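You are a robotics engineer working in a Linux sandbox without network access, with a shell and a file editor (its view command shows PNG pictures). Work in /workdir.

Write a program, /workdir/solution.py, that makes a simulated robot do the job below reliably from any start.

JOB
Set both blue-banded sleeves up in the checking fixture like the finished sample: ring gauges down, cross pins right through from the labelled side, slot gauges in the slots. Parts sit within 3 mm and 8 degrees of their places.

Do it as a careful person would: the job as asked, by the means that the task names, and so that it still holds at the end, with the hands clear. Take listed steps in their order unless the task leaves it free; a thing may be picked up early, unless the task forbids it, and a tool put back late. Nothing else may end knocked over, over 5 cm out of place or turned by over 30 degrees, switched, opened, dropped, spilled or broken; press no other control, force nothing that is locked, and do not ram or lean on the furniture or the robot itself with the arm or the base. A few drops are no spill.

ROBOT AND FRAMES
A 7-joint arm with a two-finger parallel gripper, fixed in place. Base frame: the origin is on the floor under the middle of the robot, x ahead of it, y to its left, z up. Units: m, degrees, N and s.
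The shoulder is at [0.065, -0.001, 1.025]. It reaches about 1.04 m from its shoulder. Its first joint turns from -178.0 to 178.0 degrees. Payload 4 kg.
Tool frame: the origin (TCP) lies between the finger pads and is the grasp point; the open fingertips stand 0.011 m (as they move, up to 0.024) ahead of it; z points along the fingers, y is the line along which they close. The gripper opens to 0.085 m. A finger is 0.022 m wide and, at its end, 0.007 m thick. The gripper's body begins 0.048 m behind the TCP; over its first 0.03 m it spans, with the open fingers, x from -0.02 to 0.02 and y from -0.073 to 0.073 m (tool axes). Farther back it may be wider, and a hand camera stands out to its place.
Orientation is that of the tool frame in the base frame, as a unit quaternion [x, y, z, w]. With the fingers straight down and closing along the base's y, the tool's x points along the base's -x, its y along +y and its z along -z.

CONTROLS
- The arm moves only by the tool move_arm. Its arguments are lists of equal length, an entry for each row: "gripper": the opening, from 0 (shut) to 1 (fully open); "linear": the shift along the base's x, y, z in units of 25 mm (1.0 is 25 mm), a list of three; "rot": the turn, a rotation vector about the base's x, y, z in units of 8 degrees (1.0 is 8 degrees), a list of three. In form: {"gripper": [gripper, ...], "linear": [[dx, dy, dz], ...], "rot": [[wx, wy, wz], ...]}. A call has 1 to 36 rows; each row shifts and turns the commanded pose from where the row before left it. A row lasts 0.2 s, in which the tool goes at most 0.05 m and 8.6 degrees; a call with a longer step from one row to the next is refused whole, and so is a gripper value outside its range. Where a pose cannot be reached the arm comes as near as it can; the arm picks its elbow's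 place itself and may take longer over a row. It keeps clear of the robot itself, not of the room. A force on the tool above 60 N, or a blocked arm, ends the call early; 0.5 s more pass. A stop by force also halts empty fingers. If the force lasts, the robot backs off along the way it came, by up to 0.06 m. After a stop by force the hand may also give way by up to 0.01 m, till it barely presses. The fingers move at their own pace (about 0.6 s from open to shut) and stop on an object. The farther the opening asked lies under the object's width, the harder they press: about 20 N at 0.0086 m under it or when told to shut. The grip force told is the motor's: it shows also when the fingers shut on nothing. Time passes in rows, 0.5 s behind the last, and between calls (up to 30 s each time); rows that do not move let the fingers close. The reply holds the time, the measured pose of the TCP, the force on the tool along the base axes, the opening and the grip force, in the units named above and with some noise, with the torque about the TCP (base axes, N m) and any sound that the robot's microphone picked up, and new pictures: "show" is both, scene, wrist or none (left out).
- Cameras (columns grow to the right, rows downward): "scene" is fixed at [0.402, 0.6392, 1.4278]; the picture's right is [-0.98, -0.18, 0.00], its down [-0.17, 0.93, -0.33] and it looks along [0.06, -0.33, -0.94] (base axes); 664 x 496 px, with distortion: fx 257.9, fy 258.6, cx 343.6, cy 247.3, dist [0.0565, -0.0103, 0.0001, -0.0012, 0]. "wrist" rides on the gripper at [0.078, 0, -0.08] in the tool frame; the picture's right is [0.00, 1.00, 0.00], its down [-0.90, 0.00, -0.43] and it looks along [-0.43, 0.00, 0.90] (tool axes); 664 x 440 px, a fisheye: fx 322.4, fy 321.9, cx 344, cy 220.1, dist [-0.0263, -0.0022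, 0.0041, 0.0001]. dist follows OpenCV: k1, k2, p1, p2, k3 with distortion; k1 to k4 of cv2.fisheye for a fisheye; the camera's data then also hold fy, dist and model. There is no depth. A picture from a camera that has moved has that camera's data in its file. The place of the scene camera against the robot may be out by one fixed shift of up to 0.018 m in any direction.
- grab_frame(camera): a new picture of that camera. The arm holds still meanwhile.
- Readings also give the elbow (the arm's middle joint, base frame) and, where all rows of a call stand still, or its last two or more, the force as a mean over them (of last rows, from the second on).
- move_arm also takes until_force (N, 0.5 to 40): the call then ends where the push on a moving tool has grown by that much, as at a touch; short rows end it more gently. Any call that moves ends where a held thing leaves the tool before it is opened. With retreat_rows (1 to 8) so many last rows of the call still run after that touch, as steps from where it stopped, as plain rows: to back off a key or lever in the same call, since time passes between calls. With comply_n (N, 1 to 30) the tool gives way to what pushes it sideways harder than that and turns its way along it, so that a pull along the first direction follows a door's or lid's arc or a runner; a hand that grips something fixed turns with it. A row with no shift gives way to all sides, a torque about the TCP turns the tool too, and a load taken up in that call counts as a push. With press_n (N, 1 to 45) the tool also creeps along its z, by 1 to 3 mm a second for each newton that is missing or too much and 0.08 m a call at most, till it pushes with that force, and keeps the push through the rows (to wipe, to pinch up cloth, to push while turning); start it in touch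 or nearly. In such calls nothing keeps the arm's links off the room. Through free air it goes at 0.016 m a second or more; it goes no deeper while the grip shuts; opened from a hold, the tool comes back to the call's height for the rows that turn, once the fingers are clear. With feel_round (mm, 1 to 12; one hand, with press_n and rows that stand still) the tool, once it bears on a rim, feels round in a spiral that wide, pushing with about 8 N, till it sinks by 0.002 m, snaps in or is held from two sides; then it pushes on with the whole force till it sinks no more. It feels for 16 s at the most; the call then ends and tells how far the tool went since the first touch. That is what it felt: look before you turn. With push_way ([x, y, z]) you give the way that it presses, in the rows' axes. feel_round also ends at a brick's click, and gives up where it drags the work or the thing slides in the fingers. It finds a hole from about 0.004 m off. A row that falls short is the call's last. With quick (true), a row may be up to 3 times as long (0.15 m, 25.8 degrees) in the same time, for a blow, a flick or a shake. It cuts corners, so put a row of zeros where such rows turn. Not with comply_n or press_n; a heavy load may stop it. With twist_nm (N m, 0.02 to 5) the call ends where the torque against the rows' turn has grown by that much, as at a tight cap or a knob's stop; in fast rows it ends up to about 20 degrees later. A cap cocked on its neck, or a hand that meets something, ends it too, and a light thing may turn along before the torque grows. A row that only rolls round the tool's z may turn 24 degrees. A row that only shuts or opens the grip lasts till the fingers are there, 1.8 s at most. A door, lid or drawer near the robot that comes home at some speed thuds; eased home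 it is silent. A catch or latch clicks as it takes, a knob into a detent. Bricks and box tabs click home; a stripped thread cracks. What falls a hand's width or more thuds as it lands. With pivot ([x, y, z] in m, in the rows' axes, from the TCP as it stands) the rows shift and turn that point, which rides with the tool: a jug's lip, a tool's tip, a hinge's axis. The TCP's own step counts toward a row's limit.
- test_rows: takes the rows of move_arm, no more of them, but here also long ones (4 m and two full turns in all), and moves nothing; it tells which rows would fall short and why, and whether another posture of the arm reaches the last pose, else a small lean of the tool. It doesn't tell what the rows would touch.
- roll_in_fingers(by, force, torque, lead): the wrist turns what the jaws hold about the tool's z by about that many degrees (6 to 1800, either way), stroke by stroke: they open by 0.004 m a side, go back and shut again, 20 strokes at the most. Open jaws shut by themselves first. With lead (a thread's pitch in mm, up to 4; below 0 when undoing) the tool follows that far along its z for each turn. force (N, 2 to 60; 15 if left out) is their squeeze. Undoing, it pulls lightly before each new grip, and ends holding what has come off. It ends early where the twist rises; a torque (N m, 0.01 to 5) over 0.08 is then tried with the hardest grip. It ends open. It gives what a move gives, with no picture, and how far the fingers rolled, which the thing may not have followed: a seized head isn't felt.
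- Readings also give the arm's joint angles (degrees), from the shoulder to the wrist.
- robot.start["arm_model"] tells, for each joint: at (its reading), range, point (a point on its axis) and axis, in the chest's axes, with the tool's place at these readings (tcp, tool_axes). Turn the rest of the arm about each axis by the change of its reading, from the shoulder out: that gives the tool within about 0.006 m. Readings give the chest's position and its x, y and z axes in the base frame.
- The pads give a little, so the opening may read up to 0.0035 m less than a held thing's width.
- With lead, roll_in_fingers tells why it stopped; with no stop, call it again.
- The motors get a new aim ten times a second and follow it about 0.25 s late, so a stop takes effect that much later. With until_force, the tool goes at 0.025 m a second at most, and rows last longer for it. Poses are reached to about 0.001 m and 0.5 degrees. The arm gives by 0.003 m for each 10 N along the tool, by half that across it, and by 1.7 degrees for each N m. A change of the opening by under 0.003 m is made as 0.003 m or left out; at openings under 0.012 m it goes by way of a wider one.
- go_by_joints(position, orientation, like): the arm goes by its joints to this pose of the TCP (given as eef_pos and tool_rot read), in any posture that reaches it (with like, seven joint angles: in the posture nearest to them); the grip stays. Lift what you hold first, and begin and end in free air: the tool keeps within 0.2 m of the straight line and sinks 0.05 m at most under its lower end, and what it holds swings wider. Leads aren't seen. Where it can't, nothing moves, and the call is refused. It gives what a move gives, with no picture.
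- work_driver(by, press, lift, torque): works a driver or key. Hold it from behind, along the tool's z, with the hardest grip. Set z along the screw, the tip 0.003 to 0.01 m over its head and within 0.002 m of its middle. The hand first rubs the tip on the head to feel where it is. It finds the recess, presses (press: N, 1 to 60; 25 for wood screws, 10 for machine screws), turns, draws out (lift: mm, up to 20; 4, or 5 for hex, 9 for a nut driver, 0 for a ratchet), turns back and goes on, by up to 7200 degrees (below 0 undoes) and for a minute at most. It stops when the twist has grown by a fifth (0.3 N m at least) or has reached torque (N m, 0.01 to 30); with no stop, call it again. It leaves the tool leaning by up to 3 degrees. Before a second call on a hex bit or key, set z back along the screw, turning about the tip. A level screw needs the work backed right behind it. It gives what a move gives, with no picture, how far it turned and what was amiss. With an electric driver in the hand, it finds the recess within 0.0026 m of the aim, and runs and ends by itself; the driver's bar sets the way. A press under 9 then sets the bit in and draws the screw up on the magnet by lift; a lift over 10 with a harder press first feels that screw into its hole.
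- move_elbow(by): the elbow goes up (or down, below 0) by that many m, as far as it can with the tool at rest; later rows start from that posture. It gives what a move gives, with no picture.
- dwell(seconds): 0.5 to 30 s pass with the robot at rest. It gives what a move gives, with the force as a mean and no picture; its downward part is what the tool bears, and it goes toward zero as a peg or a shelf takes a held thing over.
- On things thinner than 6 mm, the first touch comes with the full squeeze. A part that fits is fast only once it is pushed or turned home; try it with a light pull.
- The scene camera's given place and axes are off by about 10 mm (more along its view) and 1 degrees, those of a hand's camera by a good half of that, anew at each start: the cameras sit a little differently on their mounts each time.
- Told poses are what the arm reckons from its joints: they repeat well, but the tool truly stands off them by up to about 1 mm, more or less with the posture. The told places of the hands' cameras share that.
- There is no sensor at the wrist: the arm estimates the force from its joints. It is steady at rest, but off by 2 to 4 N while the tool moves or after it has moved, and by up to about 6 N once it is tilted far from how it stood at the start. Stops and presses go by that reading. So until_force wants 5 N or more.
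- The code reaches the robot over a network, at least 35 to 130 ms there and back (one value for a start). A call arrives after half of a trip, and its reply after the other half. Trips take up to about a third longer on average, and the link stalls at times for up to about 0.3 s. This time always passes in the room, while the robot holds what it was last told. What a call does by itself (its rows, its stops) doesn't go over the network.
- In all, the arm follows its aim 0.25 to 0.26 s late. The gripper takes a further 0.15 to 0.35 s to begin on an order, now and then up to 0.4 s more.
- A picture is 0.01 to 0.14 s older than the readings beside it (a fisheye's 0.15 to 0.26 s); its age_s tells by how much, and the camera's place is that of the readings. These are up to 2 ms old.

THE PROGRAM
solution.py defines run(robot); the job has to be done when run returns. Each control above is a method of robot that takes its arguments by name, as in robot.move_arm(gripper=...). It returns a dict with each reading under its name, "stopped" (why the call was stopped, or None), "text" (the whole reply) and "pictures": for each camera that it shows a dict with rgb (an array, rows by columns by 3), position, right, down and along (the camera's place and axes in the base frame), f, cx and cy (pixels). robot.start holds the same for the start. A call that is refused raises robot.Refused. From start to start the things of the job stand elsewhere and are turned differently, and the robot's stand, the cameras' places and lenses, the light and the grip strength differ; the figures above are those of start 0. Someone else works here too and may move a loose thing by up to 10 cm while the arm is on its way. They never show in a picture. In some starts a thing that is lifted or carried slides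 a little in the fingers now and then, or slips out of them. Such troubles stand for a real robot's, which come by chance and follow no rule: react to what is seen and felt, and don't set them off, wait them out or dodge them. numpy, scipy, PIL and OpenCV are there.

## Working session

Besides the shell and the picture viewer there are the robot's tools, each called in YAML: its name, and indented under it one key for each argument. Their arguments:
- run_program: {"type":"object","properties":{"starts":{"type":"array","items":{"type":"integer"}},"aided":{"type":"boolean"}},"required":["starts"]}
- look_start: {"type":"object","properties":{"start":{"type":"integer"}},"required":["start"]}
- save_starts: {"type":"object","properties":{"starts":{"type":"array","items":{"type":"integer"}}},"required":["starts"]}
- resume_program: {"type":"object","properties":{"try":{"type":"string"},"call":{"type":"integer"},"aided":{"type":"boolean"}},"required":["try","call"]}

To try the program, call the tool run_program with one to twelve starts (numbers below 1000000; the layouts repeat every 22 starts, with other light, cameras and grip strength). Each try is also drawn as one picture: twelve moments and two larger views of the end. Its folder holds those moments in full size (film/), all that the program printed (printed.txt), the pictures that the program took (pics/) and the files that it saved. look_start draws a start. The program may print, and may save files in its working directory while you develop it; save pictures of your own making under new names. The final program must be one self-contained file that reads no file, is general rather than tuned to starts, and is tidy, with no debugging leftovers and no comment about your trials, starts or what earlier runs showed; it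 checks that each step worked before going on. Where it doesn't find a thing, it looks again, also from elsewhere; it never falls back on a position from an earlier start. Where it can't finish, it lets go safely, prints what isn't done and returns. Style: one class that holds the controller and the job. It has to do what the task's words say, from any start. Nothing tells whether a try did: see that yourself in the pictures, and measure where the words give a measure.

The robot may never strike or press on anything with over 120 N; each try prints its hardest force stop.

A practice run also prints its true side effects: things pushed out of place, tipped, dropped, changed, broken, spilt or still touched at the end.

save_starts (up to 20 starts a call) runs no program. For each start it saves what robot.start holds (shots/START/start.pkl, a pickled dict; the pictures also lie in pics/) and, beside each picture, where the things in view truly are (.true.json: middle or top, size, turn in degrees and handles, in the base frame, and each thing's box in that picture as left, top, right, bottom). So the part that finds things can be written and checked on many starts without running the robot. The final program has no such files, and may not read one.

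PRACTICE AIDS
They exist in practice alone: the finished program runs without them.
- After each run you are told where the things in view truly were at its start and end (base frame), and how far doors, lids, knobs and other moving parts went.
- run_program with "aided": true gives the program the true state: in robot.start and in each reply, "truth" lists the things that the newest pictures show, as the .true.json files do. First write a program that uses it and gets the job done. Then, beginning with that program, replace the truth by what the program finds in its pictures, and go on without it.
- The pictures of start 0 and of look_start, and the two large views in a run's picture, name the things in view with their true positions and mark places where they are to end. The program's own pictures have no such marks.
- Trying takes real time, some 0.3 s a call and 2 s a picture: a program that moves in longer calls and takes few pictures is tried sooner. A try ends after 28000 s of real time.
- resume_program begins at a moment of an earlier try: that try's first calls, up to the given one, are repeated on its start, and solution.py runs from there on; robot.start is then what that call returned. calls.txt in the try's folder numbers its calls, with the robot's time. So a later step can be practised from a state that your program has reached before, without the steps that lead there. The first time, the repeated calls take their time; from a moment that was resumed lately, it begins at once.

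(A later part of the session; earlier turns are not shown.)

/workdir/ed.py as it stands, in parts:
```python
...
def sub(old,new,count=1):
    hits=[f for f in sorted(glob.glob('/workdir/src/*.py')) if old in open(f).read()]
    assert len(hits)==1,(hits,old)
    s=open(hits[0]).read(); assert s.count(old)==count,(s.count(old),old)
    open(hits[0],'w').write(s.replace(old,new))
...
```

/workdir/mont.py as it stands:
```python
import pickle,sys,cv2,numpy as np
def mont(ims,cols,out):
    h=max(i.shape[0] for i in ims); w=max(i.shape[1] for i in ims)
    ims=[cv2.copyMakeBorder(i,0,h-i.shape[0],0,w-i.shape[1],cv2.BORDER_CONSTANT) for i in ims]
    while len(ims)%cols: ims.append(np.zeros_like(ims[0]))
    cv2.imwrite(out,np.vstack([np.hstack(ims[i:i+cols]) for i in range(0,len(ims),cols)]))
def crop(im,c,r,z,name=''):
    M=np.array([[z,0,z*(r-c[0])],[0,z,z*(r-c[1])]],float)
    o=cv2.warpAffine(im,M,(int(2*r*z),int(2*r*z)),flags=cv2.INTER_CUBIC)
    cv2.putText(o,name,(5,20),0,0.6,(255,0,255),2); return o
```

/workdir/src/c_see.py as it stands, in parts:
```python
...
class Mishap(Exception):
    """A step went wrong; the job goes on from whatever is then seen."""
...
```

```bash
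cd /workdir; cat src/g_parts.py src/h_job.py; cat rec.py build.sh
```

```text
    # ----------------------------------------------------------------------------------- the parts

    def all_of(self, kind):
        return [thing for thing in self.things if thing.kind == kind]

    def on_fixture(self, part):
        above = underside(part) > self.bench + 8 * MM
        return above and (abs(place(inverse(self.fixture.pose), mark_of(part))[:2]) < (0.11, 0.06)).all()

    def claimed(self, kind, point):
        """Whether a point belongs to a part that is known already, or to the finished sample."""
        return (any(length(point - mark_of(other)) < PARTS[kind].size for other in self.all_of(kind))
                or any(length((point - sample.pose[:3, 3])[:2]) < 0.045 for sample in self.all_of(SAMPLE)))

    def search(self, kind, views, ways):
        """Adds the parts of a kind that the views show: as they stand on the bench, or lying any way."""
        finds = [self.recognise(kind, point, views, any_way) for any_way in ways
                 for point in self.spots(kind, views, any_way) if not self.claimed(kind, point)]
        for part in sorted(filter(None, finds), key=lambda part: -part.score):
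            rests = abs(underside(part) - self.bench) < 5 * MM or self.on_fixture(part)
            wanted = len(self.all_of(kind)) < (1 if kind == SAMPLE else 2) and not self.claimed(kind, mark_of(part))
            dbg("find", kind, part.pose[:3, 3] / MM, part.pose[:3, 2], np.array([part.support, part.likeness]), rests, wanted)
            if rests and wanted and part.support > 0.45 and part.score > 0.85:
                if kind == RING and part.pose[2, 2] < 0:
                    part.pose = part.pose @ about(PARTS[RING].mark * UP, pitch(180))
                self.things.append(part)

    def sweep(self, frame, offsets):
        """Pictures from a row of places along a frame's x."""
        return [self.look_at(place(frame, [x, -0.05, 0]), bearing(frame[:3, 1]), 38, 0.32) for x in offsets]

    def hunt(self, kind):
        """Looks for one more part of a kind: round the place where one was lost, then over the whole bench."""
        sweeps = [(self.area @ shift([0, y, 0]) @ yaw(angle), np.linspace(-half, half, count))
                  for y, angle, half, count in ((0.16, 0, 0.33, 6), (-0.04, 0, 0.45, 7), (0.06, 20, 0.33, 6), (0.33, 0, 0.3, 5))]
        if self.last_seen is not None:
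            there = shift((self.last_seen - self.area[:3, 3]) * [1, 1, 0]) @ self.area
            sweeps = [(there @ shift([0, y, 0]), (-0.09, 0, 0.09)) for y in (0, 0.12)] + sweeps
        self.last_seen, known = None, len(self.all_of(kind))
        for frame, offsets in sweeps:
            views = self.sweep(frame, offsets)
            self.search(SAMPLE, views, [False] * (not self.all_of(SAMPLE)))
            self.search(kind, views, [False, True])
            if len(self.all_of(kind)) > known:
                return
        raise Hopeless(f"a {kind} was not found")

    def lose(self, part, why):
        """Forgets a part's pose, and gives the mishap to raise."""
        self.things = [other for other in self.things if other is not part]
        self.last_seen = mark_of(part)
        return Mishap(f"a {part.kind} {why}")

    def seat(self, kind, station):
        return self.fixture.pose @ shift([STATIONS[station], 0, PLATE_TOP]) @ PARTS[kind].seat

    def way_in(self, kind, station):
        return self.seat(kind, station)[:3, 2] * np.sign(PARTS[kind].stroke)

    def shortfall(self, part, station):
        """How far a part still has to go along its way in; infinite unless it is on that way."""
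        own, stroke = inverse(self.seat(part.kind, station)) @ part.pose, PARTS[part.kind].stroke
        short = -own[2, 3] * np.sign(stroke)
        entered = -4 * MM < short < abs(stroke) - 1.5 * MM
        return short if entered and length(own[:2, 3]) < 3.5 * MM and angle_between(own[:3, 2], UP) < 8 else np.inf

    def engaged(self, part):
        return any(np.isfinite(self.shortfall(part, station)) for station in STATIONS)

    def seated(self, part, station):
        askew = abs(wrap(bearing(part.pose[:3, 0]) - bearing(self.fixture.pose[:3, 0]), 90)) * (part.kind == SLEEVE)
        return self.shortfall(part, station) < 2 * MM and askew < 5.5

    def undone(self):
        return [(kind, station) for kind in ORDER for station in STATIONS
                if not any(self.seated(part, station) for part in self.all_of(kind))]

    def next_part(self, kind, station):
        """The part that is half way onto a station, else the nearest loose one."""
        free = [part for part in self.all_of(kind) if np.isfinite(self.shortfall(part, station)) or not self.engaged(part)]
        return min(free, key=lambda part: length(part.pose[:3, 3] - self.seat(kind, station)[:3, 3]))

    def inspect(self, part, views):
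        """Measures a part on the fixture afresh."""
        self.best_fit(part, [part.pose], views, by((0.7, 0.7, 3), (1, 1, 0)), axes=part.pose[:3, :3], presumed=1)
        if part.kind == SLEEVE:
            part.pose = part.pose @ yaw(sum(self.notches(part, view) for view in views).argmax())
        dbg("inspect", part.kind, np.array([part.support, part.likeness]), [(s, gap(np.eye(4), inverse(self.seat(part.kind, s)) @ part.pose) / ([MM] * 3 + [DEG] * 3)) for s in STATIONS if np.isfinite(self.shortfall(part, s))])
        if part.support < 0.25 or part.likeness < 0.15:
            raise self.lose(part, "is not where it was put")

    # ------------------------------------------------------------------------------------ handling

    def grips(self, part, hold):
        """The poses of the tool, in a part's frame, that take it by a hold, and how poor each is."""
        angles = grid(bearing(-part.pose[2, :3]) + np.arange(0, 360, 15), hold.tilts)
        grips = np.array([shift(hold.height * UP) @ grip_turn(*pair) for pair in angles])
        grips = grips[(part.pose @ grips)[:, 2, 2] < -0.4]
        corners = grid((-11 * MM, 11 * MM), np.array([-1, 1]) * (hold.width / 2 + 8 * MM), [0], [1])
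        bites = hold.bite
        for rows, floor in (((part.pose @ grips)[:, 2], underside(part) + 1.5 * MM), (grips[:, 2], hold.floor)):
            bites = np.minimum(bites, ((rows @ corners.T).min(1) - floor) / np.maximum(-rows[:, 2], 0.01))
        poor = 3 * (1 - bites / hold.bite) + 200 * (bites < 0) + 20 * abs((part.pose @ grips)[:, 2, 1])
        grips[:, :3, 3] += grips[:, :3, 2] * (bites - fingertip(hold.width))[:, None]
        return grips, poor

    def goals(self, part, station, grips, width):
        """For each grip the tool's pose that seats a part best, and its cost."""
        turns = PARTS[part.kind].turns
        seats = np.array([self.seat(part.kind, station) @ yaw(360 * turn / turns) for turn in range(turns)])
        tools = seats @ grips[:, None]
        costs = self.cost(tools, width + 0.016, part)
        if part.kind == GAUGE:
            # The hand has to be able to go on by a quarter turn, to find the slots.
            costs = np.max([np.roll(costs, -more, 1) for more in range(turns // 4 + 2)], 0)
        if part is self.held:
            costs += 0.5 * np.tanh(abs(tools - self.tool)[..., :3, :3].sum((-1, -2)))
        return tools[np.arange(len(grips)), costs.argmin(1)], costs.min(1)

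    def plan_grip(self, part, station):
        """The hold and grip that suit both the part's place and its seat, or else serve to turn it over."""
        plans = []
        for hold in PARTS[part.kind].holds:
            grips, poor = self.grips(part, hold)
            for play, penalty in ((0.022, 0), (0.009, 2.5)) if len(grips) else ():
                costs = poor + penalty + hold.penalty + self.cost(part.pose @ grips, hold.width + play, part)
                best = costs.argsort()[:120]
                regrip = FEASIBLE + 20 * (1 + grips[best, 2, 2])
                onward = self.goals(part, station, grips[best], hold.width)[1] if hold.final else regrip
                costs = costs[best] + np.minimum(onward, regrip)
                plans.append((costs.min(), hold, grips[best[costs.argmin()]], hold.width + play))
        cost, hold, grip, opening = min(plans, key=lambda plan: plan[0], default=(np.inf, None, None, None))
        if cost > 190:
            raise self.lose(part, "lies out of the hand's reach")
        dbg("plan", part.kind, round(cost, 1), "open", opening, hold.height, "lean", angle_between((part.pose @ grip)[:3, 2], -UP).round(), "heading", self.lean_and_heading(part.pose @ grip)[1].round())
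        return hold, grip, opening

    def grasp(self, part, station):
        """Goes over a part, makes sure that it is still there, and takes it."""
        for _ in range(3):
            hold, grip, self.opening = self.plan_grip(part, station)
            before = part.pose
            self.travel(shift(0.07 * UP) @ part.pose @ grip)
            view = self.look()
            self.best_fit(part, [before], [view], on_the_level, (10, 6, 4, 3, 2), presumed=0.5)
            change = gap(before, part.pose)
            dbg("hover", part.kind, np.array([part.support, part.likeness]), change / ([MM] * 3 + [DEG] * 3))
            if part.support < 0.42 or part.likeness < 0.15:
                raise self.lose(part, "is no longer where it was")
            if length(change[:3]) < 4 * MM and length(change[3:]) < 6 * DEG:
                break
        goal = part.pose @ grip
        self.glide(shift((self.aim[2, 3] - goal[2, 3]) * UP) @ goal)
        if self.glide(shift(6 * MM * UP) @ goal, 0.005, until_force=10):
            self.glide(goal, 0.002, until_force=10)
        if length(goal[:3, 3] - self.tool[:3, 3]) > 2 * MM:
            self.shunned.append(goal)
            raise self.lose(part, "could not be reached with the fingers")
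        self.set_fingers(0)
        dbg("shut", self.width, self.reply["grip_force"], (self.tool[:3, 3] - goal[:3, 3]) / MM)
        if not -4.5 * MM < self.width - hold.width < 2.5 * MM:
            self.set_fingers(hold.width + 0.022)
            self.shunned.append(goal)
            raise self.lose(part, "was not gripped properly")
        if part.kind == PIN:
            # The pads take the hexagonal handle by two of its edges, or roll it onto two flats.
            part.pose = part.pose @ yaw(wrap(bearing(self.tool[:3, 1] @ part.pose[:3, :3]) - 30 * (self.width < 18.5 * MM), 60))
        centred = place(inverse(self.tool) @ part.pose, hold.height * UP)[1]
        part.grip = part.first_grip = shift([0, -centred, 0]) @ inverse(self.tool) @ part.pose
        part.width, part.notches, self.held = self.width, 0, part
        return hold

    def check_grip(self, view, slack=1):
        """Measures how the part sits in the fingers now; mostly it stays, or slides straight down."""
        part, axes = self.held, yaw(bearing(self.tool[:3, 1]) - 90)[:3, :3]
        poses = [shift(-drop * MM * UP) @ self.tool @ part.first_grip for drop in range(-3, 16, 3)]
        self.best_fit(part, poses, [view], by((0.4 * slack, 1, 2), (0.3, slack, 0.3)), (5, 3, 2), axes, presumed=0.5)
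        dbg("grip", part.kind, np.array([part.support, part.likeness]), gap(part.first_grip, inverse(self.tool) @ part.pose) / ([MM] * 3 + [DEG] * 3), self.width)
        if part.kind == SLEEVE:
            part.notches = part.notches + self.notches(part, view)
            part.pose = part.pose @ yaw(part.notches.argmax())
        part.grip = inverse(self.tool) @ part.pose
        if part.support < 0.25:
            raise Mishap(f"a {part.kind} has shifted in the fingers")

    def let_go(self):
        """Opens the fingers and lifts them clear; gives a view from before and one from after the lift."""
        self.held = None
        self.set_fingers(self.width + 0.016)
        close = self.look()
        self.glide(shift(0.07 * UP) @ self.aim)
        return [close, self.look()]

    def put_down(self):
        """Sets the held part on a free patch of the bench, upright if the hand can lean so far."""
        part = self.held
        spots = place(self.area, grid(np.arange(-0.3, 0.31, 0.02), np.arange(-0.12, 0.13, 0.02), [0]))
        crowding = sum(self.heights(self.relief(part, margin), spots) > 0.005 for margin in (0.03, 0.05, 0.07, 0.09))
        spot = spots[(crowding + length(spots - self.tool[:3, 3]) + 5 * abs(length(spots - self.shoulder) - 0.6)).argmin()]
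        upright = bearing(part.grip[[2, 0], 2] * [-1, 1])
        tools, costs = [], []
        for lie in (0, 90, -90)[part.kind == PIN:]:
            for heading in range(0, 360, 15):
                rotation = grip_turn(heading, upright + lie)
                skin = place(rotation @ part.grip, SKINS[part.kind])
                tools.append(shift(spot - np.r_[skin.mean(0)[:2], skin[:, 2].min()]) @ rotation)
                costs.append(abs(lie) / 3)
        goal = tools[(self.cost(np.array(tools), part.width + 0.016, part) + costs).argmin()]
        self.travel(shift(0.025 * UP) @ goal)
        self.glide(shift(-3 * MM * UP) @ goal, 0.002, until_force=6)
        self.lose(part, "was put down")
        self.let_go()

    # ------------------------------------------------------------------------------------- the job

    def goal(self, station):
        tools, costs = self.goals(self.held, station, inverse(self.held.grip)[None], self.width)
        if costs[0] > FEASIBLE:
            raise Mishap(f"a {self.held.kind} has to be taken another way")
        return tools[0]

    def line_up(self, station, slack):
        """Brings the held part before its seat, and measures both from there."""
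        kind = self.held.kind
        for height in (0.045 * (kind == PIN), 0, 0, 0):
            back = shift(height * UP - self.way_in(kind, station) * (abs(PARTS[kind].stroke) + 0.022))
            before = self.goal(station)
            self.travel(back @ before)
            view = self.look()
            self.check_grip(view, slack)
            if self.track_fixture([view]) and not height:
                change = gap(before, self.goal(station))
                if length(change[:3]) < 10 * MM and length(change[3:]) < 10 * DEG:
                    return
        raise Mishap(f"a {kind} could not be lined up")

    def find_slots(self):
        """Turns the gauge on the sleeve under a light push till its blades drop in, then eases the twist."""
        level = self.tool[2, 3]
        for _ in range(25):
            self.follow([about(self.held.pose[:3, 3], yaw(4)) @ self.aim], press_n=7, push_way=[0, 0, -1])
            dbg("twist", (level - self.tool[2, 3]) / MM, self.reply["force"], self.reply["ft_torque"])
            if level - self.tool[2, 3] > 2.5 * MM:
                break
        self.glide(about(self.held.pose[:3, 3], yaw(-1.5)) @ self.aim)

    def push_home(self, station, aside):
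        """Pushes the held part gently along its way in. Tells whether it got to its seat."""
        part, way = self.held, self.way_in(self.held.kind, station)
        goal = shift(self.seat(part.kind, station)[:3, :2] @ aside) @ self.goal(station)
        start = min(abs(PARTS[part.kind].stroke) + 5 * MM, (goal - self.tool)[:3, 3] @ way)
        self.glide(shift(-way * start) @ goal, 0.008)
        self.settle(shift(-way * start) @ goal)
        # The fixture stands loose, so a pin is not pushed past its seat.
        end = 0 if part.kind == PIN else -3 * MM
        stops = np.r_[np.arange(start, start - 0.018, -0.002), np.arange(start - 0.018, end, -0.004)]
        self.follow([shift(-way * stop) @ goal for stop in [*stops[stops > end], end]], until_force=PARTS[part.kind].force)
        dbg("pushed", (self.tool[:3, 3] - goal[:3, 3]) @ self.seat(part.kind, station)[:3, :3] / MM, self.reply["force"])
        for turning in (part.kind == GAUGE, False):
            view = self.look()
            self.track_fixture([view])
            self.check_grip(view)
            dbg("short", self.shortfall(part, station) / MM)
            if self.seated(part, station) or not turning or not self.engaged(part):
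                return self.seated(part, station)
            self.find_slots()

    def set_part(self, kind, station):
        part = self.next_part(kind, station)
        hold = self.grasp(part, station)
        if not hold.final:
            raise Mishap(f"a {kind} has to be turned over")
        if kind == SLEEVE:
            self.check_grip(self.look())
        for attempt, aside in enumerate(MM * np.array([(0, 0), (0, 0), (0, 2), (0, -2), (2, 0), (-2, 0)])):
            if attempt or not self.engaged(part):
                self.line_up(station, slack=4 if attempt else 1)
            if self.push_home(station, aside):
                views = self.let_go()
                self.track_fixture(views)
                return self.inspect(part, views)
            way = self.way_in(kind, station)
            back = abs(PARTS[kind].stroke) + 0.022 - (self.seat(kind, station) - part.pose)[:3, 3] @ way
            self.glide(shift(-way * back) @ self.aim, 0.005, until_force=15)
        raise Mishap(f"a {kind} would not go in")

    def check_all(self):
        """Looks the finished work over from the labelled side."""
        views = [self.look_at(place(self.fixture.pose, [x, -0.03, 0.04]), bearing(self.fixture.pose[:3, 1]) - 400 * x, 55, 0.2)
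                 for x in (-0.06, 0.06)]
        if self.track_fixture(views):
            for part in self.all_of(RING) + self.all_of(PIN) + self.all_of(GAUGE):
                self.inspect(part, views)

    def free_hand(self):
        if self.held and self.engaged(self.held):
            self.let_go()
        elif self.held:
            self.put_down()

    def step(self):
        """Does the next thing that the job needs. Tells whether it is finished."""
        self.free_hand()
        if not self.ready:
            self.get_bearings()
        for kind in ORDER:
            while len(self.all_of(kind)) < 2:
                self.hunt(kind)
        if self.undone():
            self.set_part(*self.undone()[0])
            return False
        self.check_all()
        return not self.undone()

    def run(self):
        for _ in range(30):
            try:
                if self.step():
                    break
            except (Mishap, self.robot.Refused) as mishap:
                print(f"Trouble: {mishap}.")
                dbg("TROUBLE", mishap)
                if isinstance(mishap, Hopeless):
                    break
        self.withdraw()
        missing = [f"{station} {kind}" for kind, station in self.undone()]
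        print(f"Not done: {', '.join(missing)}." if missing else "Both sleeves are set up.")

    def withdraw(self):
        """Lets go of anything still held and lifts the hand clear."""
        for _ in range(3):
            try:
                self.free_hand()
            except (Mishap, self.robot.Refused) as mishap:
                print(f"Trouble: {mishap}.")
        if self.bench is not None:
            self.glide(shift(max(0, self.bench + 0.25 - self.aim[2, 3]) * UP) @ self.aim)


def run(robot):
    Job(robot).run()


# ---- development trailer
import pickle as _pk, traceback as _tb, builtins as _bi
class _Rec:
    def __init__(s,r): s._r=r; s.start=r.start; s.Refused=r.Refused; s.log=[('start',{},r.start)]
    def __getattr__(s,n):
        f=getattr(s._r,n)
        def g(**kw):
            o=f(**kw); s.log.append((n,kw,o)); return o
        return g
np.set_printoptions(suppress=True,precision=2,linewidth=200,legacy='1.25')
_run=run
def run(robot):
    global dbg
    r=_Rec(robot); f=open('dbg.txt','w')
    def dbg(*a): _bi.print('[%d %.0fs]'%(len(r.log)-1,r.log[-1][2].get('time_s',0)),*a,file=f,flush=True)
    try: _run(r)
    except Exception: _tb.print_exc(); _tb.print_exc(file=f)
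    finally: _pk.dump(r.log,open('log.pkl','wb'))
#!/bin/bash
cd /workdir; cat src/*.py > solution.py; cat "$@" rec.py >> solution.py
```

```bash
cd /workdir; ls runs/011_start2; cat runs/011_start2/dbg.txt | cut -c1-220
```

```text
calls.txt
dbg.txt
film
film.png
log.pkl
pics
printed.txt
solution.py
[2 7s] plate 1.8407407850027084
[2 7s] fixture 0.9084354581823553 [449.28 370.77 744.1 ]
[4 15s] cal [ 78.88  -1.09 -76.46] 742.0166334559948 0.8063373295727234
[6 21s] cal [ 75.67   0.35 -73.28] 737.0731259864276 0.8396789860722096
[8 26s] cal [ 73.94   0.82 -70.82] 734.4689569498756 0.8415373965756626
[10 31s] cal [ 73.86   0.74 -70.99] 734.4916147238192 0.8404890074276145
[12 35s] cal [ 73.62   0.81 -71.45] 734.7104497318538 0.8429122905373897
[12 35s] label 0.109737754 0.0062629273
[22 53s] find sample [469.78 740.32 734.71] [-0. -0.  1.] [0.62 0.86] True True
[22 53s] find sample [406.81 131.71 734.71] [-0. -0.  1.] [0.05 0.21] True False
[22 53s] find sample [355.96 574.07 734.71] [-0.  0.  1.] [0.06 0.2 ] True False
[22 53s] find sample [356.74 624.43 734.71] [0. 0. 1.] [0.04 0.19] True False
[22 53s] find sample [356.12 587.58 734.71] [ 0. -0.  1.] [0.04 0.19] True False
[22 53s] find sleeve [514.87 639.86 734.71] [-0. -0.  1.] [0.78 0.61] True True
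[22 53s] find sleeve [514.87 639.86 734.71] [-0. -0.  1.] [0.78 0.61] True False
[22 53s] find sleeve [529.86  53.12 734.71] [ 0. -0.  1.] [0.77 0.58] True True
[22 53s] find ring gauge [570.03 263.99 734.71] [0. 0. 1.] [0.83 0.79] True True
[22 53s] find ring gauge [616.74 464.72 734.71] [0. 0. 1.] [0.83 0.76] True True
[22 53s] find ring gauge [683.11 726.82 734.71] [-0. -0.  1.] [0.19 0.32] True False
[22 53s] find cross pin [333.04 387.69 743.31] [-0.32 -0.95 -0.  ] [0.73 0.78] True True
[22 53s] find cross pin [398.1  550.85 743.31] [-0.92 -0.39  0.  ] [0.64 0.86] True True
[22 53s] find cross pin [694.22 735.32 743.31] [0.49 0.87 0.  ] [0.2  0.48] True False
[22 53s] find cross pin [697.12 624.2  743.31] [0.26 0.97 0.  ] [0.16 0.49] True False
[22 53s] find slot gauge [366.74 661.84 734.71] [-0.  0.  1.] [0.77 0.88] True True
[22 53s] find slot gauge [427.84  93.15 734.71] [-0. -0.  1.] [0.76 0.85] True True
[22 53s] cal [ 73.63   1.04 -71.39] 734.8933772979317 0.8256818092939768
[22 53s] plan sleeve 3.1 open 0.056 0.042 lean 20.0 heading 74.0
[24 70s] hover sleeve [0.   0.36] [0. 0. 0. 0. 0. 0.]
[24 70s] TROUBLE a sleeve is no longer where it was
[30 81s] find sleeve [507.89 546.   734.89] [0. 0. 1.] [0.72 0.4 ] True True
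[30 81s] find sleeve [507.97 545.86 734.53] [0. 0. 1.] [0.72 0.4 ] True False
[30 81s] plan sleeve 0.8 open 0.056 0.042 lean 5.0 heading 42.0
[32 88s] hover sleeve [0.65 0.53] [ 0.03 -0.1  -0.   -0.    0.    0.  ]
[36 95s] shut 0.0339 25.8 [-0.04 -0.25  0.01]
[37 96s] grip sleeve [0.65 0.69] [ 0.19  0.31 -0.25  0.01 -0.13 -0.  ] 0.0339
[39 101s] grip sleeve [0.76 0.72] [ 0.15  0.26 -0.27  0.03 -0.25  0.  ] 0.0339
[39 101s] track 522 0.7495151825683994 [ 0.13 -0.13  0.  ]
[43 109s] pushed [-0.24  0.64  0.39] [-2.2, -2.3, 4.7]
[44 110s] track 485 0.6873254060022331 [-0.05 -0.33 -0.01]
[44 110s] grip sleeve [0.69 0.7 ] [-0.01  0.26 -0.47  0.01 -0.69 -0.  ] 0.0339
[44 110s] short 0.5729533570570933
[48 117s] track 921 0.7328341848002448 [ 0.09  0.14 -0.02]
[48 117s] inspect sleeve [0.71 0.83] [('left', array([-0.56,  0.54,  0.69, -0.18,  0.23, 89.99]))]
[48 117s] plan sleeve 0.3 open 0.056 0.042 lean 0.0 heading 7.0
[50 122s] hover sleeve [0.67 0.57] [-0.43  0.18  0.   -0.    0.   -0.  ]
[54 129s] shut 0.0339 26.1 [ 0.87  0.13 -0.81]
[55 130s] grip sleeve [0.64 0.74] [ 0.2   0.19 -0.43  0.01 -0.36 -0.  ] 0.0339
[57 135s] grip sleeve [0.78 0.69] [ 0.12  0.2   2.44  0.05 -0.39 -0.  ] 0.0339
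[57 135s] track 390 0.7606835013962945 [-0.15  0.49  0.04]
[59 142s] pushed [-0.8   0.39  0.66] [-1.4, -0.7, 3.7]
[60 143s] track 428 0.666576949811769 [-0.1   0.02  0.04]
[60 143s] grip sleeve [0.7  0.71] [-0.07  0.15  2.16  0.02 -0.96  0.  ] 0.0339
[60 143s] short 0.936967700748248
[64 149s] track 756 0.7238235597846954 [ 0.1   0.03 -0.12]
[64 149s] inspect sleeve [0.71 0.85] [('right', array([  -0.53,    0.11,    0.67,    0.2 ,   -0.75, -179.85]))]
[64 149s] plan ring gauge 5.3 open 0.078 0.009000000000000001 lean 10.0 heading 103.0
[66 156s] hover ring gauge [0.87 0.69] [-0.18 -0.01 -0.   -0.    0.   -0.  ]
[70 163s] shut 0.0556 25.3 [-0.14  0.51  0.22]
[72 167s] grip ring gauge [0.69 0.92] [-0.35  0.15 -0.07  0.01 -0.34  0.  ] 0.0556
[72 167s] track 208 0.8045945277087702 [ 0.25 -0.88  0.19]
[74 174s] pushed [-0.39  0.7  -0.09] [-1.3, -0.6, 4.8]
[75 175s] track 177 0.6447677597555737 [0.32 0.71 0.06]
[75 175s] grip ring gauge [0.6 0.9] [-0.57  0.24  0.37  0.01  0.5   0.  ] 0.0556
[75 175s] short -0.547241917004504
[79 181s] track 550 0.735603508462883 [-0.46 -0.01 -0.19]
[79 181s] inspect ring gauge [0.71 0.94] [('left', array([-0.06,  0.93, -0.29,  0.61,  0.68, 89.99]))]
[79 181s] plan ring gauge 0.4 open 0.078 0.009000000000000001 lean 0.0 heading 73.0
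[81 185s] hover ring gauge [0.85 0.76] [-0.13  0.25 -0.   -0.    0.   -0.  ]
[85 192s] shut 0.0549 26.0 [-0.26 -0.34  0.75]
[87 196s] grip ring gauge [0.69 0.92] [-0.58  0.24 -0.11  0.03 -0.62  0.  ] 0.0549
[87 196s] track 183 0.8809200544270741 [-0.14 -1.14 -0.18]
[92 206s] stopped stopped in row 22: the force on the tool changed by as much as was asked; the commanded pose now lies on the row's line, as far along as the tool got [0.33 0.68 2.81]
[92 206s] pushed [-0.68  0.33 -0.19] [-2.3, 0.2, 1.8]
[93 207s] track 175 0.8308620257818056 [0.15 0.62 0.2 ]
[93 207s] grip ring gauge [0.23 0.92] [-0.3   0.31 -0.16  0.04  0.24  0.  ] 0.0549
[93 207s] TROUBLE a ring gauge has shifted in the fingers
[97 213s] plan cross pin 3.4 open 0.041999999999999996 0.0 lean 0.0 heading -109.0
[99 222s] hover cross pin [0.66 0.9 ] [-0.06  0.35 -0.   -0.    0.   -0.28]
[103 229s] shut 0.0196 25.8 [-0.16  0.35  0.13]
[105 235s] grip cross pin [0.56 0.78] [ 0.07  0.26 -0.04 -0.    0.19  0.16] 0.0196
[105 235s] track 168 0.8972747496601935 [ 0.06  0.25 -0.02]
[107 238s] grip cross pin [0.55 0.78] [-0.01  0.26  0.29 -0.    0.1   0.09] 0.0196
[107 238s] track 184 0.9083039187525042 [0.05 0.16 0.18]
[112 247s] pushed [ 0.21 -0.08  0.24] [-0.3, -1.2, -0.6]
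[113 248s] track 435 0.8532142143507226 [-0.39 -0.13 -0.17]
[113 248s] grip cross pin [0.65 0.65] [-0.05  0.26  0.4   0.   -0.19  0.08] 0.0196
[113 248s] short -0.39475121340398767
[117 254s] track 773 0.8787061562199387 [-0.12  0.04  0.01]
[117 254s] inspect cross pin [0.66 0.93] [('left', array([ 0.44, -0.92,  0.76, -0.17,  0.12,  0.57]))]
[117 254s] plan cross pin 2.2 open 0.041999999999999996 0.0 lean 0.0 heading -158.0
[119 264s] hover cross pin [0.66 0.89] [-0.11  0.1   0.   -0.    0.    0.69]
[123 271s] shut 0.0196 25.9 [-0.3  -0.48  0.23]
[125 280s] grip cross pin [0.58 0.8 ] [-0.    0.23 -0.34  0.01  0.38 -0.  ] 0.0196
[125 280s] track 169 0.8677170603300917 [0.31 0.41 0.09]
[127 283s] grip cross pin [0.54 0.81] [-0.01  0.24 -0.23  0.01  0.42 -0.04] 0.0196
[127 283s] track 151 0.9024012853021651 [-0.11 -0.22 -0.05]
[130 290s] pushed [-0.45  0.23  0.06] [-1.2, -0.1, 0.7]
[131 291s] track 424 0.7984242887391889 [-0.18 -0.05 -0.09]
[131 291s] grip cross pin [0.67 0.65] [ 0.04  0.28 -0.16 -0.    0.17  0.01] 0.0192
[131 291s] short -0.44079655549428276
[135 297s] track 759 0.7730445963750089 [0.2  0.15 0.02]
[135 297s] inspect cross pin [0.59 0.93] [('right', array([-0.25, -0.37,  0.5 , -0.3 , -0.48,  0.23]))]
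[135 297s] plan slot gauge 2.5 open 0.046 0.021 lean 10.0 heading 70.0
[137 302s] hover slot gauge [0.82 0.88] [-0.24 -0.36 -0.   -0.    0.   -0.  ]
[141 309s] shut 0.0234 26.4 [0.04 0.48 0.28]
[143 315s] grip slot gauge [0.63 0.83] [ 0.15  0.19  0.72  0.01 -0.25  0.  ] 0.0234
[143 315s] track 295 0.6947996589733569 [ 0.07 -0.41 -0.09]
[146 320s] stopped stopped in row 9: the force on the tool changed by as much as was asked; the commanded pose now lies on the row's line, as far along as the tool got [ 0.04 -0.43  6.13]
[146 320s] pushed [0.43 0.04 3.13] [-0.9, -0.6, 1.0]
[147 321s] track 309 0.7426537984541962 [ 0.04 -0.1   0.09]
[147 321s] grip slot gauge [0.58 0.85] [ 0.06  0.35  0.64  0.   -0.21  0.  ] 0.0234
[147 321s] short 3.2030146212304045
[148 323s] twist 0.0 [-0.3, -1.6, 2.3] [0.33, 0.18, 0.04]
[149 324s] twist -0.300000000000078 [-1.0, 0.2, 5.2] [0.09, 0.12, 0.13]
[150 324s] twist -0.300000000000078 [-2.2, -1.0, 5.4] [0.08, 0.04, 0.15]
[151 325s] twist -0.09999999999998899 [-1.7, -0.1, 5.7] [0.09, 0.06, -0.1]
[152 326s] twist 0.0 [0.2, 0.0, 4.8] [0.09, 0.26, -0.16]
[153 327s] twist 0.0 [-0.8, -0.4, 7.2] [0.07, 0.27, -0.06]
[154 327s] twist 0.19999999999997797 [-1.2, 0.2, 2.8] [0.04, -0.11, -0.11]
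[155 328s] twist 0.29999999999996696 [-1.1, -0.3, 5.9] [0.08, 0.06, -0.05]
[156 329s] twist 3.9000000000000146 [-1.5, -1.2, 1.2] [0.36, -0.11, -0.13]
[158 331s] track 276 0.6555049586316275 [-0.15  0.41 -0.11]
[158 331s] grip slot gauge [0.58 0.79] [-0.02  0.14  0.63  0.   -0.18  0.  ] 0.0234
[158 331s] short -0.7192823192859743
[162 336s] track 563 0.7374470094526387 [-0.13  0.17  0.01]
[162 336s] inspect slot gauge [0.82 0.92] [('left', array([-0.04,  0.24,  0.11, -0.23,  0.43, 49.61]))]
[162 336s] plan slot gauge 0.5 open 0.046 0.021 lean 0.0 heading 20.0
[164 342s] hover slot gauge [0.81 0.83] [-0.29 -0.06 -0.   -0.    0.    0.  ]
[168 349s] shut 0.0241 25.3 [ 0.13 -0.65  0.54]
[170 354s] grip slot gauge [0.62 0.73] [-0.    0.19 -0.26  0.01  0.03 -0.  ] 0.0241
[170 354s] track 306 0.718573481698401 [0.2  0.02 0.19]
[172 358s] stopped stopped in row 9: the force on the tool changed by as much as was asked; the commanded pose now lies on the row's line, as far along as the tool got [0.13 0.29 6.76]
[172 358s] pushed [-0.29  0.13  3.76] [-1.4, -0.3, -0.3]
[173 359s] track 327 0.6998432979385871 [0.05 0.16 0.  ]
[173 359s] grip slot gauge [0.5  0.74] [ 0.05  0.19 -0.33  0.   -0.04 -0.  ] 0.0241
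[173 359s] short 3.8315466412963683
[174 360s] twist 0.0 [-2.9, -1.4, 5.2] [0.32, -0.2, -0.07]
[175 361s] twist 0.0 [-1.6, -0.8, 3.5] [0.13, -0.1, 0.04]
[176 362s] twist 0.09999999999998899 [-1.3, -0.1, 5.1] [0.23, -0.12, -0.03]
[177 363s] twist 0.09999999999998899 [-0.4, -1.4, 5.6] [0.12, -0.15, 0.16]
[178 364s] twist 0.300000000000078 [-0.5, -0.6, 6.5] [-0.02, -0.16, 0.19]
[179 364s] twist 0.300000000000078 [-0.4, -0.6, 5.0] [-0.04, -0.06, 0.01]
[180 365s] twist 0.09999999999998899 [-0.5, -0.9, 7.5] [0.27, 0.12, 0.03]
[181 366s] twist 0.09999999999998899 [-1.0, 0.6, 5.2] [0.13, -0.07, -0.02]
[182 367s] twist 0.200000000000089 [-1.9, -0.9, 6.2] [0.19, -0.11, -0.14]
[183 368s] twist 0.09999999999998899 [0.1, -1.5, 5.3] [0.31, 0.12, 0.08]
[184 368s] twist 0.200000000000089 [-0.7, 0.5, 4.9] [0.2, 0.06, 0.1]
[185 369s] twist 3.8000000000000256 [-2.5, -0.7, 1.1] [0.12, -0.37, -0.02]
[187 371s] track 164 0.8961301244331361 [-0.16  0.24 -0.19]
[187 371s] grip slot gauge [0.52 0.78] [-0.07  0.21 -0.24  0.01  0.08 -0.  ] 0.0241
[187 371s] short -0.06058931131880385
[191 376s] track 351 0.9097291809316561 [ 0.01 -0.19 -0.05]
[191 376s] inspect slot gauge [0.78 0.89] [('right', array([  0.3 ,   0.49,  -0.42,   0.23,   0.53, 136.91]))]
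[195 389s] track 468 0.7359196983973236 [ 0.11 -0.64  0.36]
[195 389s] inspect ring gauge [0.78 0.94] [('right', array([-0.11,  0.2 ,  0.4 ,  0.91,  0.55, 89.59]))]
[195 389s] inspect ring gauge [0.76 0.88] [('left', array([-0.33,  0.84,  0.01,  0.28,  0.46, 89.99]))]
[195 389s] inspect cross pin [0.71 0.88] [('left', array([ 0.69, -0.22,  0.56, -0.33,  0.14,  0.57]))]
[195 389s] inspect cross pin [0.7  0.86] [('right', array([-0.49,  0.03,  0.6 , -0.13,  0.12,  0.22]))]
[195 389s] inspect slot gauge [0.76 0.88] [('left', array([-0.24,  0.06,  0.67,  0.12,  0.25, 49.61]))]
[195 389s] inspect slot gauge [0.78 0.96] [('right', array([ -0.28,   0.42,   0.36,   0.02,  -0.16, 136.91]))]
```

```bash
cd /workdir; grep -n -B6 -A8 TROUBLE runs/011_start5/dbg.txt | cut -c1-220; ls -la --time-style=full-iso runs/011_start*/dbg.txt; cat show.py dev.py
```

```text
24-[22 51s] find slot gauge [383.36 426.8  734.58] [0. 0. 1.] [0.8  0.83] True True
25-[22 51s] find slot gauge [578.26 245.13 734.58] [0. 0. 1.] [0.79 0.77] True True
26-[22 51s] cal [ 76.18   3.55 -84.21] 734.8540935062243 0.8178906122545815
27-[22 51s] plan sleeve 0.9 open 0.056 0.042 lean 5.0 heading 70.0
28-[24 67s] hover sleeve [0.63 0.41] [ 0.51  0.01 -0.   -0.    0.   -0.  ]
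29-[28 75s] shut 0.0 30.3 [-0.14  0.08  0.05]
30:[29 76s] TROUBLE a sleeve was not gripped properly
31-[35 86s] find sleeve [436.04 674.44 734.85] [-0. -0.  1.] [0.75 0.56] True True
32-[35 86s] find sleeve [436.31 674.76 734.35] [-0. -0.  1.] [0.76 0.58] True False
33-[35 86s] plan sleeve 5.0 open 0.056 0.042 lean 25.0 heading 58.0
34-[37 93s] hover sleeve [0.5  0.42] [ 0.21 -0.21  0.    0.    0.   -0.  ]
35-[41 100s] shut 0.0343 37.6 [ 0.27 -0.2   0.38]
36-[42 101s] grip sleeve [0.51 0.39] [ 0.58  0.12 -0.65  0.04 -0.17  0.02] 0.0343
37-[44 108s] grip sleeve [0.74 0.46] [ 0.48  0.14 -0.59  0.01 -0.28  0.  ] 0.0343
38-[44 108s] track 311 0.8945153404015648 [ 0.16 -0.64 -0.08]
-rw-r--r-- 1 agent agent 12437 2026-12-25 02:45:57.239118850 +0000 runs/011_start0/dbg.txt
-rw-r--r-- 1 agent agent 11566 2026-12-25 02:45:18.351118850 +0000 runs/011_start2/dbg.txt
-rw-r--r-- 1 agent agent 10144 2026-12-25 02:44:20.347118850 +0000 runs/011_start3/dbg.txt
-rw-r--r-- 1 agent agent 10976 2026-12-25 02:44:48.347118850 +0000 runs/011_start5/dbg.txt
import pickle,sys,cv2,numpy as np,glob
from mont import *
d=glob.glob('runs/'+sys.argv[1]+'*')[0]
L=pickle.load(open(d+'/log.pkl','rb'))
ims=[]
crop_=len(sys.argv)>3
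for i in eval(sys.argv[2]):
    while not L[i][2].get('pictures'): i+=1
    im=L[i][2]['pictures']['wrist']['rgb'][:,:,::-1].copy()
    if crop_:
        x0,x1,y0,y1,z=eval(sys.argv[3]); im=cv2.resize(im[y0:y1,x0:x1],None,fx=z,fy=z,interpolation=cv2.INTER_CUBIC)
    cv2.putText(im,str(i),(5,20),0,0.6,(255,0,255),2); ims.append(im)
mont(ims,max(1,1400//ims[0].shape[1]),'v/a.png')
import glob,pickle,sys,time,os
exec(''.join(open(f).read() for f in sorted(glob.glob('/workdir/src/*.py'))).replace('if calibrate:','if np.any(calibrate):'))
from mont import *
np.set_printoptions(suppress=True,precision=2,linewidth=200)
def dbg(*a): pass
NS=SimpleNamespace
KIND={'checking fixture':FIXTURE,'blue-banded sleeve':SLEEVE,'ring gauge':RING,'cross pin':PIN,'slot gauge':GAUGE}
def load(d):
    return pickle.load(open(glob.glob(f'/workdir/runs/{d}/log.pkl')[0],'rb'))
def true_pose(u):
    k=KIND[u['name']]; c=np.array(u['centre'],float); T=yaw(u['yaw'])
    if k==PIN: return shift(c+[0,0,.00066 if c[2]<.744 else 0])@T@turn([-np.pi/2,0,0])@shift([0,0,-.022])
    return shift(c-[0,0,u['size'][2]/2 if c[2]>.769 else c[2]-.735])@T
def true_things(T): return [NS(kind=KIND[u['name']],pose=true_pose(u)) for u in T if u['name'] in KIND]
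def getview(j,o):
    j.read(o); v=j.new_view(); v.rgb=o['pictures']['wrist']['rgb']; v.truth=o.get('truth'); return v
def draw(j,v,things,r=None,size=330,name='',found=True,c3=None):
    cam=v.tool@j.mount; c3=things[0].pose[:3,3] if c3 is None else c3; c=project(v.lens,place(inverse(cam),c3))
    if r is None: r=0.065*322/length(c3-cam[:3,3])
    z=size/2/r; M=np.array([[z,0,z*(r-c[0])],[0,z,z*(r-c[1])]],float)
    o=cv2.warpAffine(np.clip(v.image[:,:,::-1]*200,0,255).astype(np.uint8),M,(size,size),flags=cv2.INTER_CUBIC)
    for t in things:
        e=find_edges(v,cam,t.pose,SHAPES[t.kind],j.surroundings(t,v),2)
        for p in (e.pixels-c+r)*z: cv2.circle(o,(int(p[0]*16),int(p[1]*16)),12,(255,0,255),-1,cv2.LINE_AA,4)
    cv2.putText(o,str(name),(5,18),0,0.5,(0,0,255),1); return o
def flat(t): return np.array([20*MM,20*MM,0,0,0,0.5 if t.kind in(FIXTURE,PIN) else 0])
def views_of(d,calls,mount=None,bench=0.735):
    L=load(d); j=Job(NS(start=L[0][2])); j.bench=bench
    V=[getview(j,L[i][2]) for i in calls]
    return j,V,L
def replay(d,upto=None,quiet=True):
    """Runs the present code on the logged replies while its calls match in number."""
    L=load(d)
    class R:
        start=L[0][2]; Refused=KeyError; i=0
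        def move_arm(s,**kw):
            s.i+=1
            if s.i>(upto or len(L)-1): raise StopIteration
            return L[s.i][2]
    j=Job(R()); j.all=[]; nv=j.new_view
    def new_view():
        v=nv(); v.call=j.robot.i; j.all.append(v); return v
    j.new_view=new_view
    try: j.run()
    except StopIteration: pass
    return j,L
```

```bash
cd /workdir; python show.py 011_start2 "[75,93,95,97]"; grep -n "" runs/011_start2/calls.txt | sed -n 88,96p | cut -c1-250
```

```text
88:88 198.2 s move_arm
89:89 199.2 s move_arm
90:90 200.2 s move_arm
91:91 201.1 s move_arm
92:92 206.4 s move_arm
93:93 207.4 s move_arm
94:94 209.5 s move_arm
95:95 210.4 s move_arm
96:96 212.0 s move_arm
```

View /workdir/v/a.png

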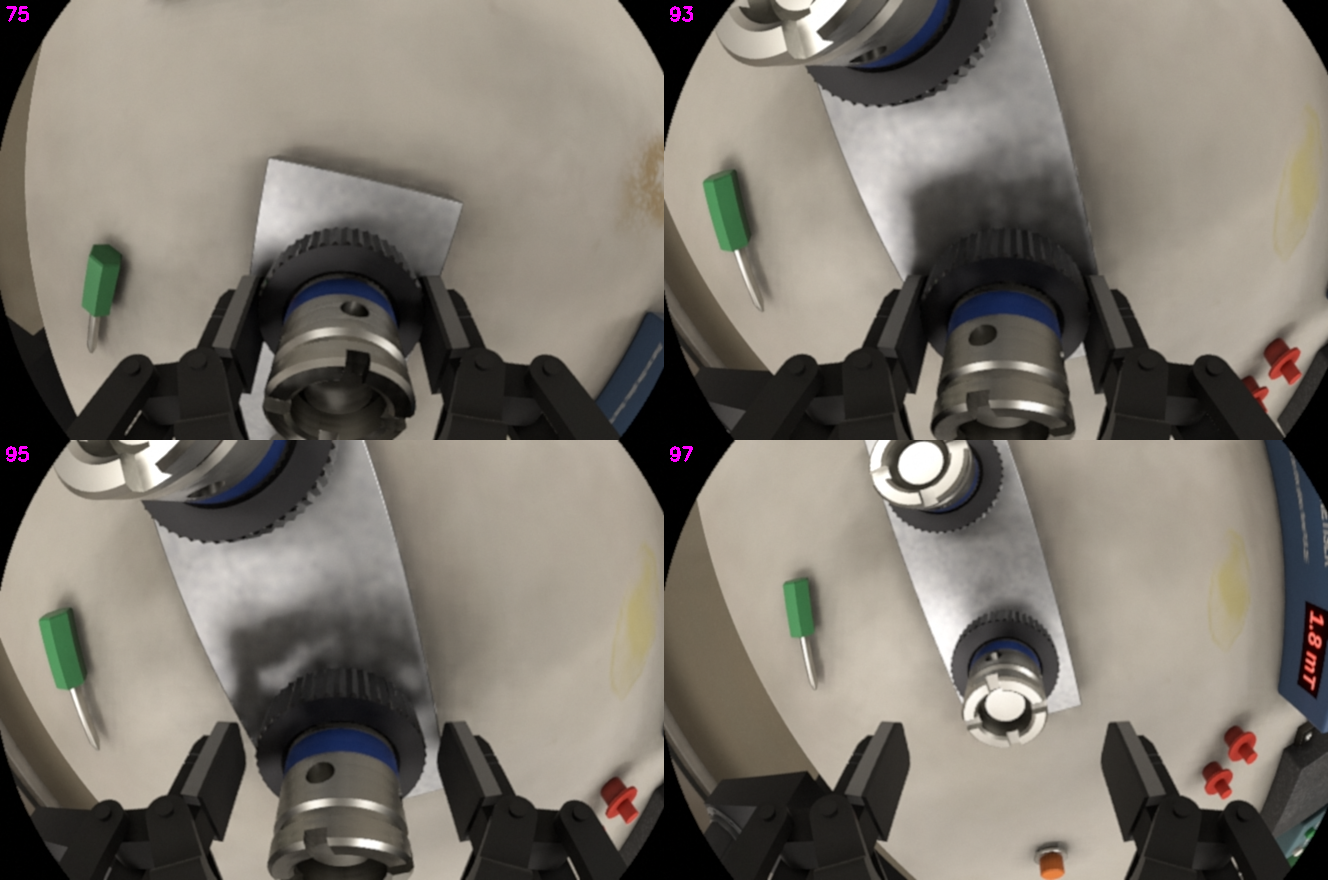

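View /workdir/runs/011_start2/film.png

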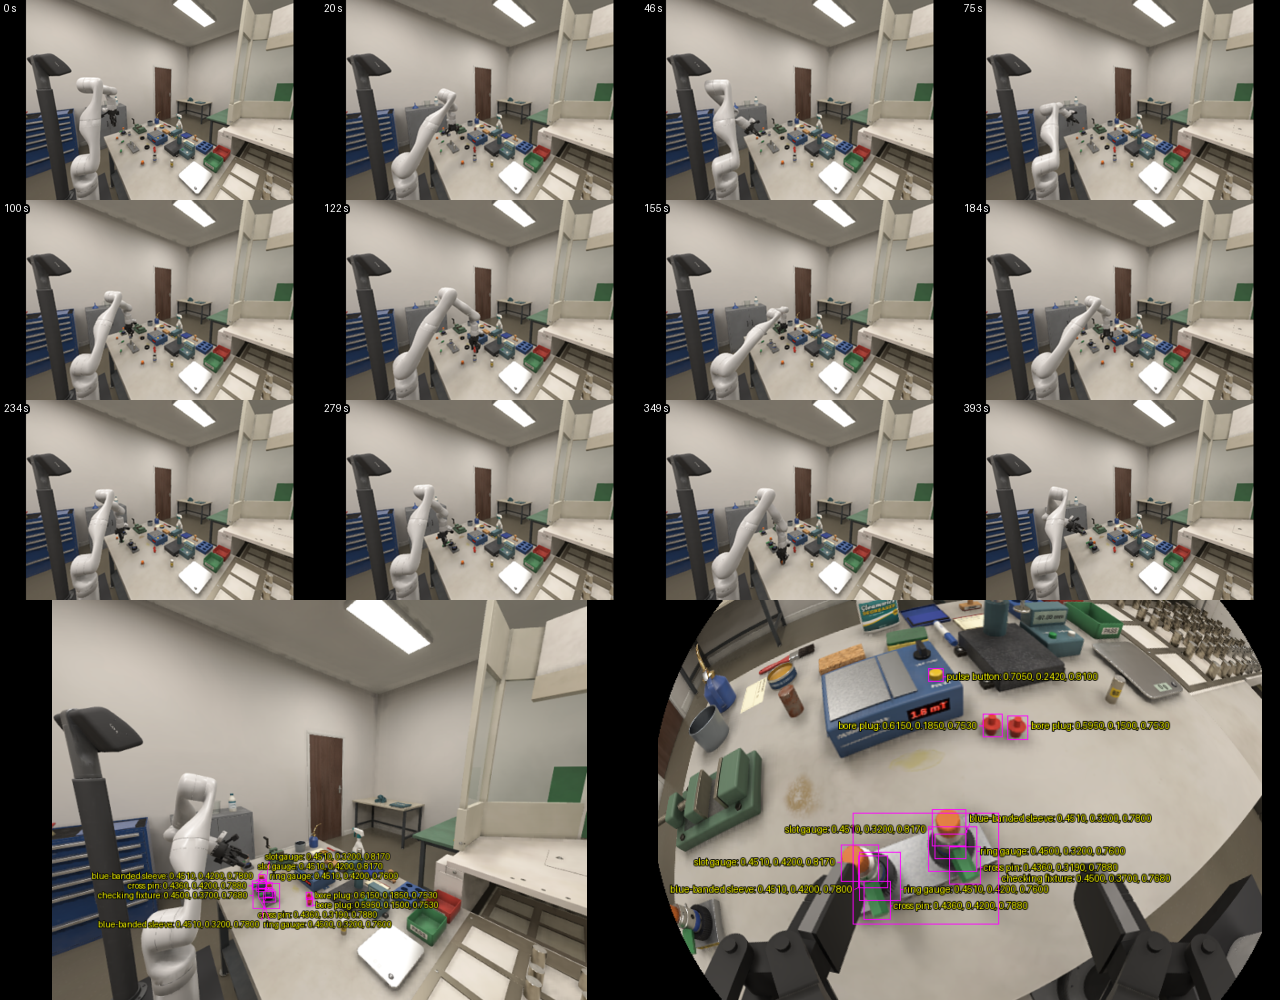

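```bash
cd /workdir; cat ed.py; grep -h " grip " runs/01[01]*/dbg.txt | awk '{k=$4; s=$0; sub(/.*(sleeve|gauge|pin) \[/,"",s); split(s,a,/[] ]+/); print k, a[1], a[2], a[1]+a[2]}' | sort -k4 -n | head -12
python - <<'E'
from ed import *
sub("        if part.support < 0.25:\n            raise Mishap(f\"a {part.kind} has shifted","        if part.support + 0.4 * part.likeness < 0.45:\n            raise Mishap(f\"a {part.kind} has shifted")
E
./build.sh; python -c "import solution"
```

```text
import glob
def sub(old,new,count=1):
    hits=[f for f in sorted(glob.glob('/workdir/src/*.py')) if old in open(f).read()]
    assert len(hits)==1,(hits,old)
    s=open(hits[0]).read(); assert s.count(old)==count,(s.count(old),old)
    open(hits[0],'w').write(s.replace(old,new))
def between(a,b,new):
    hits=[f for f in sorted(glob.glob('/workdir/src/*.py')) if a in open(f).read()]
    assert len(hits)==1,(hits,a)
    s=open(hits[0]).read(); i=s.index(a); k=len(s) if b is None else s.index(b,i+1)
    open(hits[0],'w').write(s[:i]+new+s[k:])
sleeve 0.51 0.39 0.9
sleeve 0.54 0.37 0.91
sleeve 0.49 0.49 0.98
cross 0.46 0.63 1.09
sleeve 0.59 0.5 1.09
cross 0.38 0.73 1.11
cross 0.39 0.72 1.11
slot 0.51 0.61 1.12
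sleeve 0.63 0.5 1.13
ring 0.23 0.92 1.15
sleeve 0.6 0.55 1.15
ring 0.28 0.88 1.16
```

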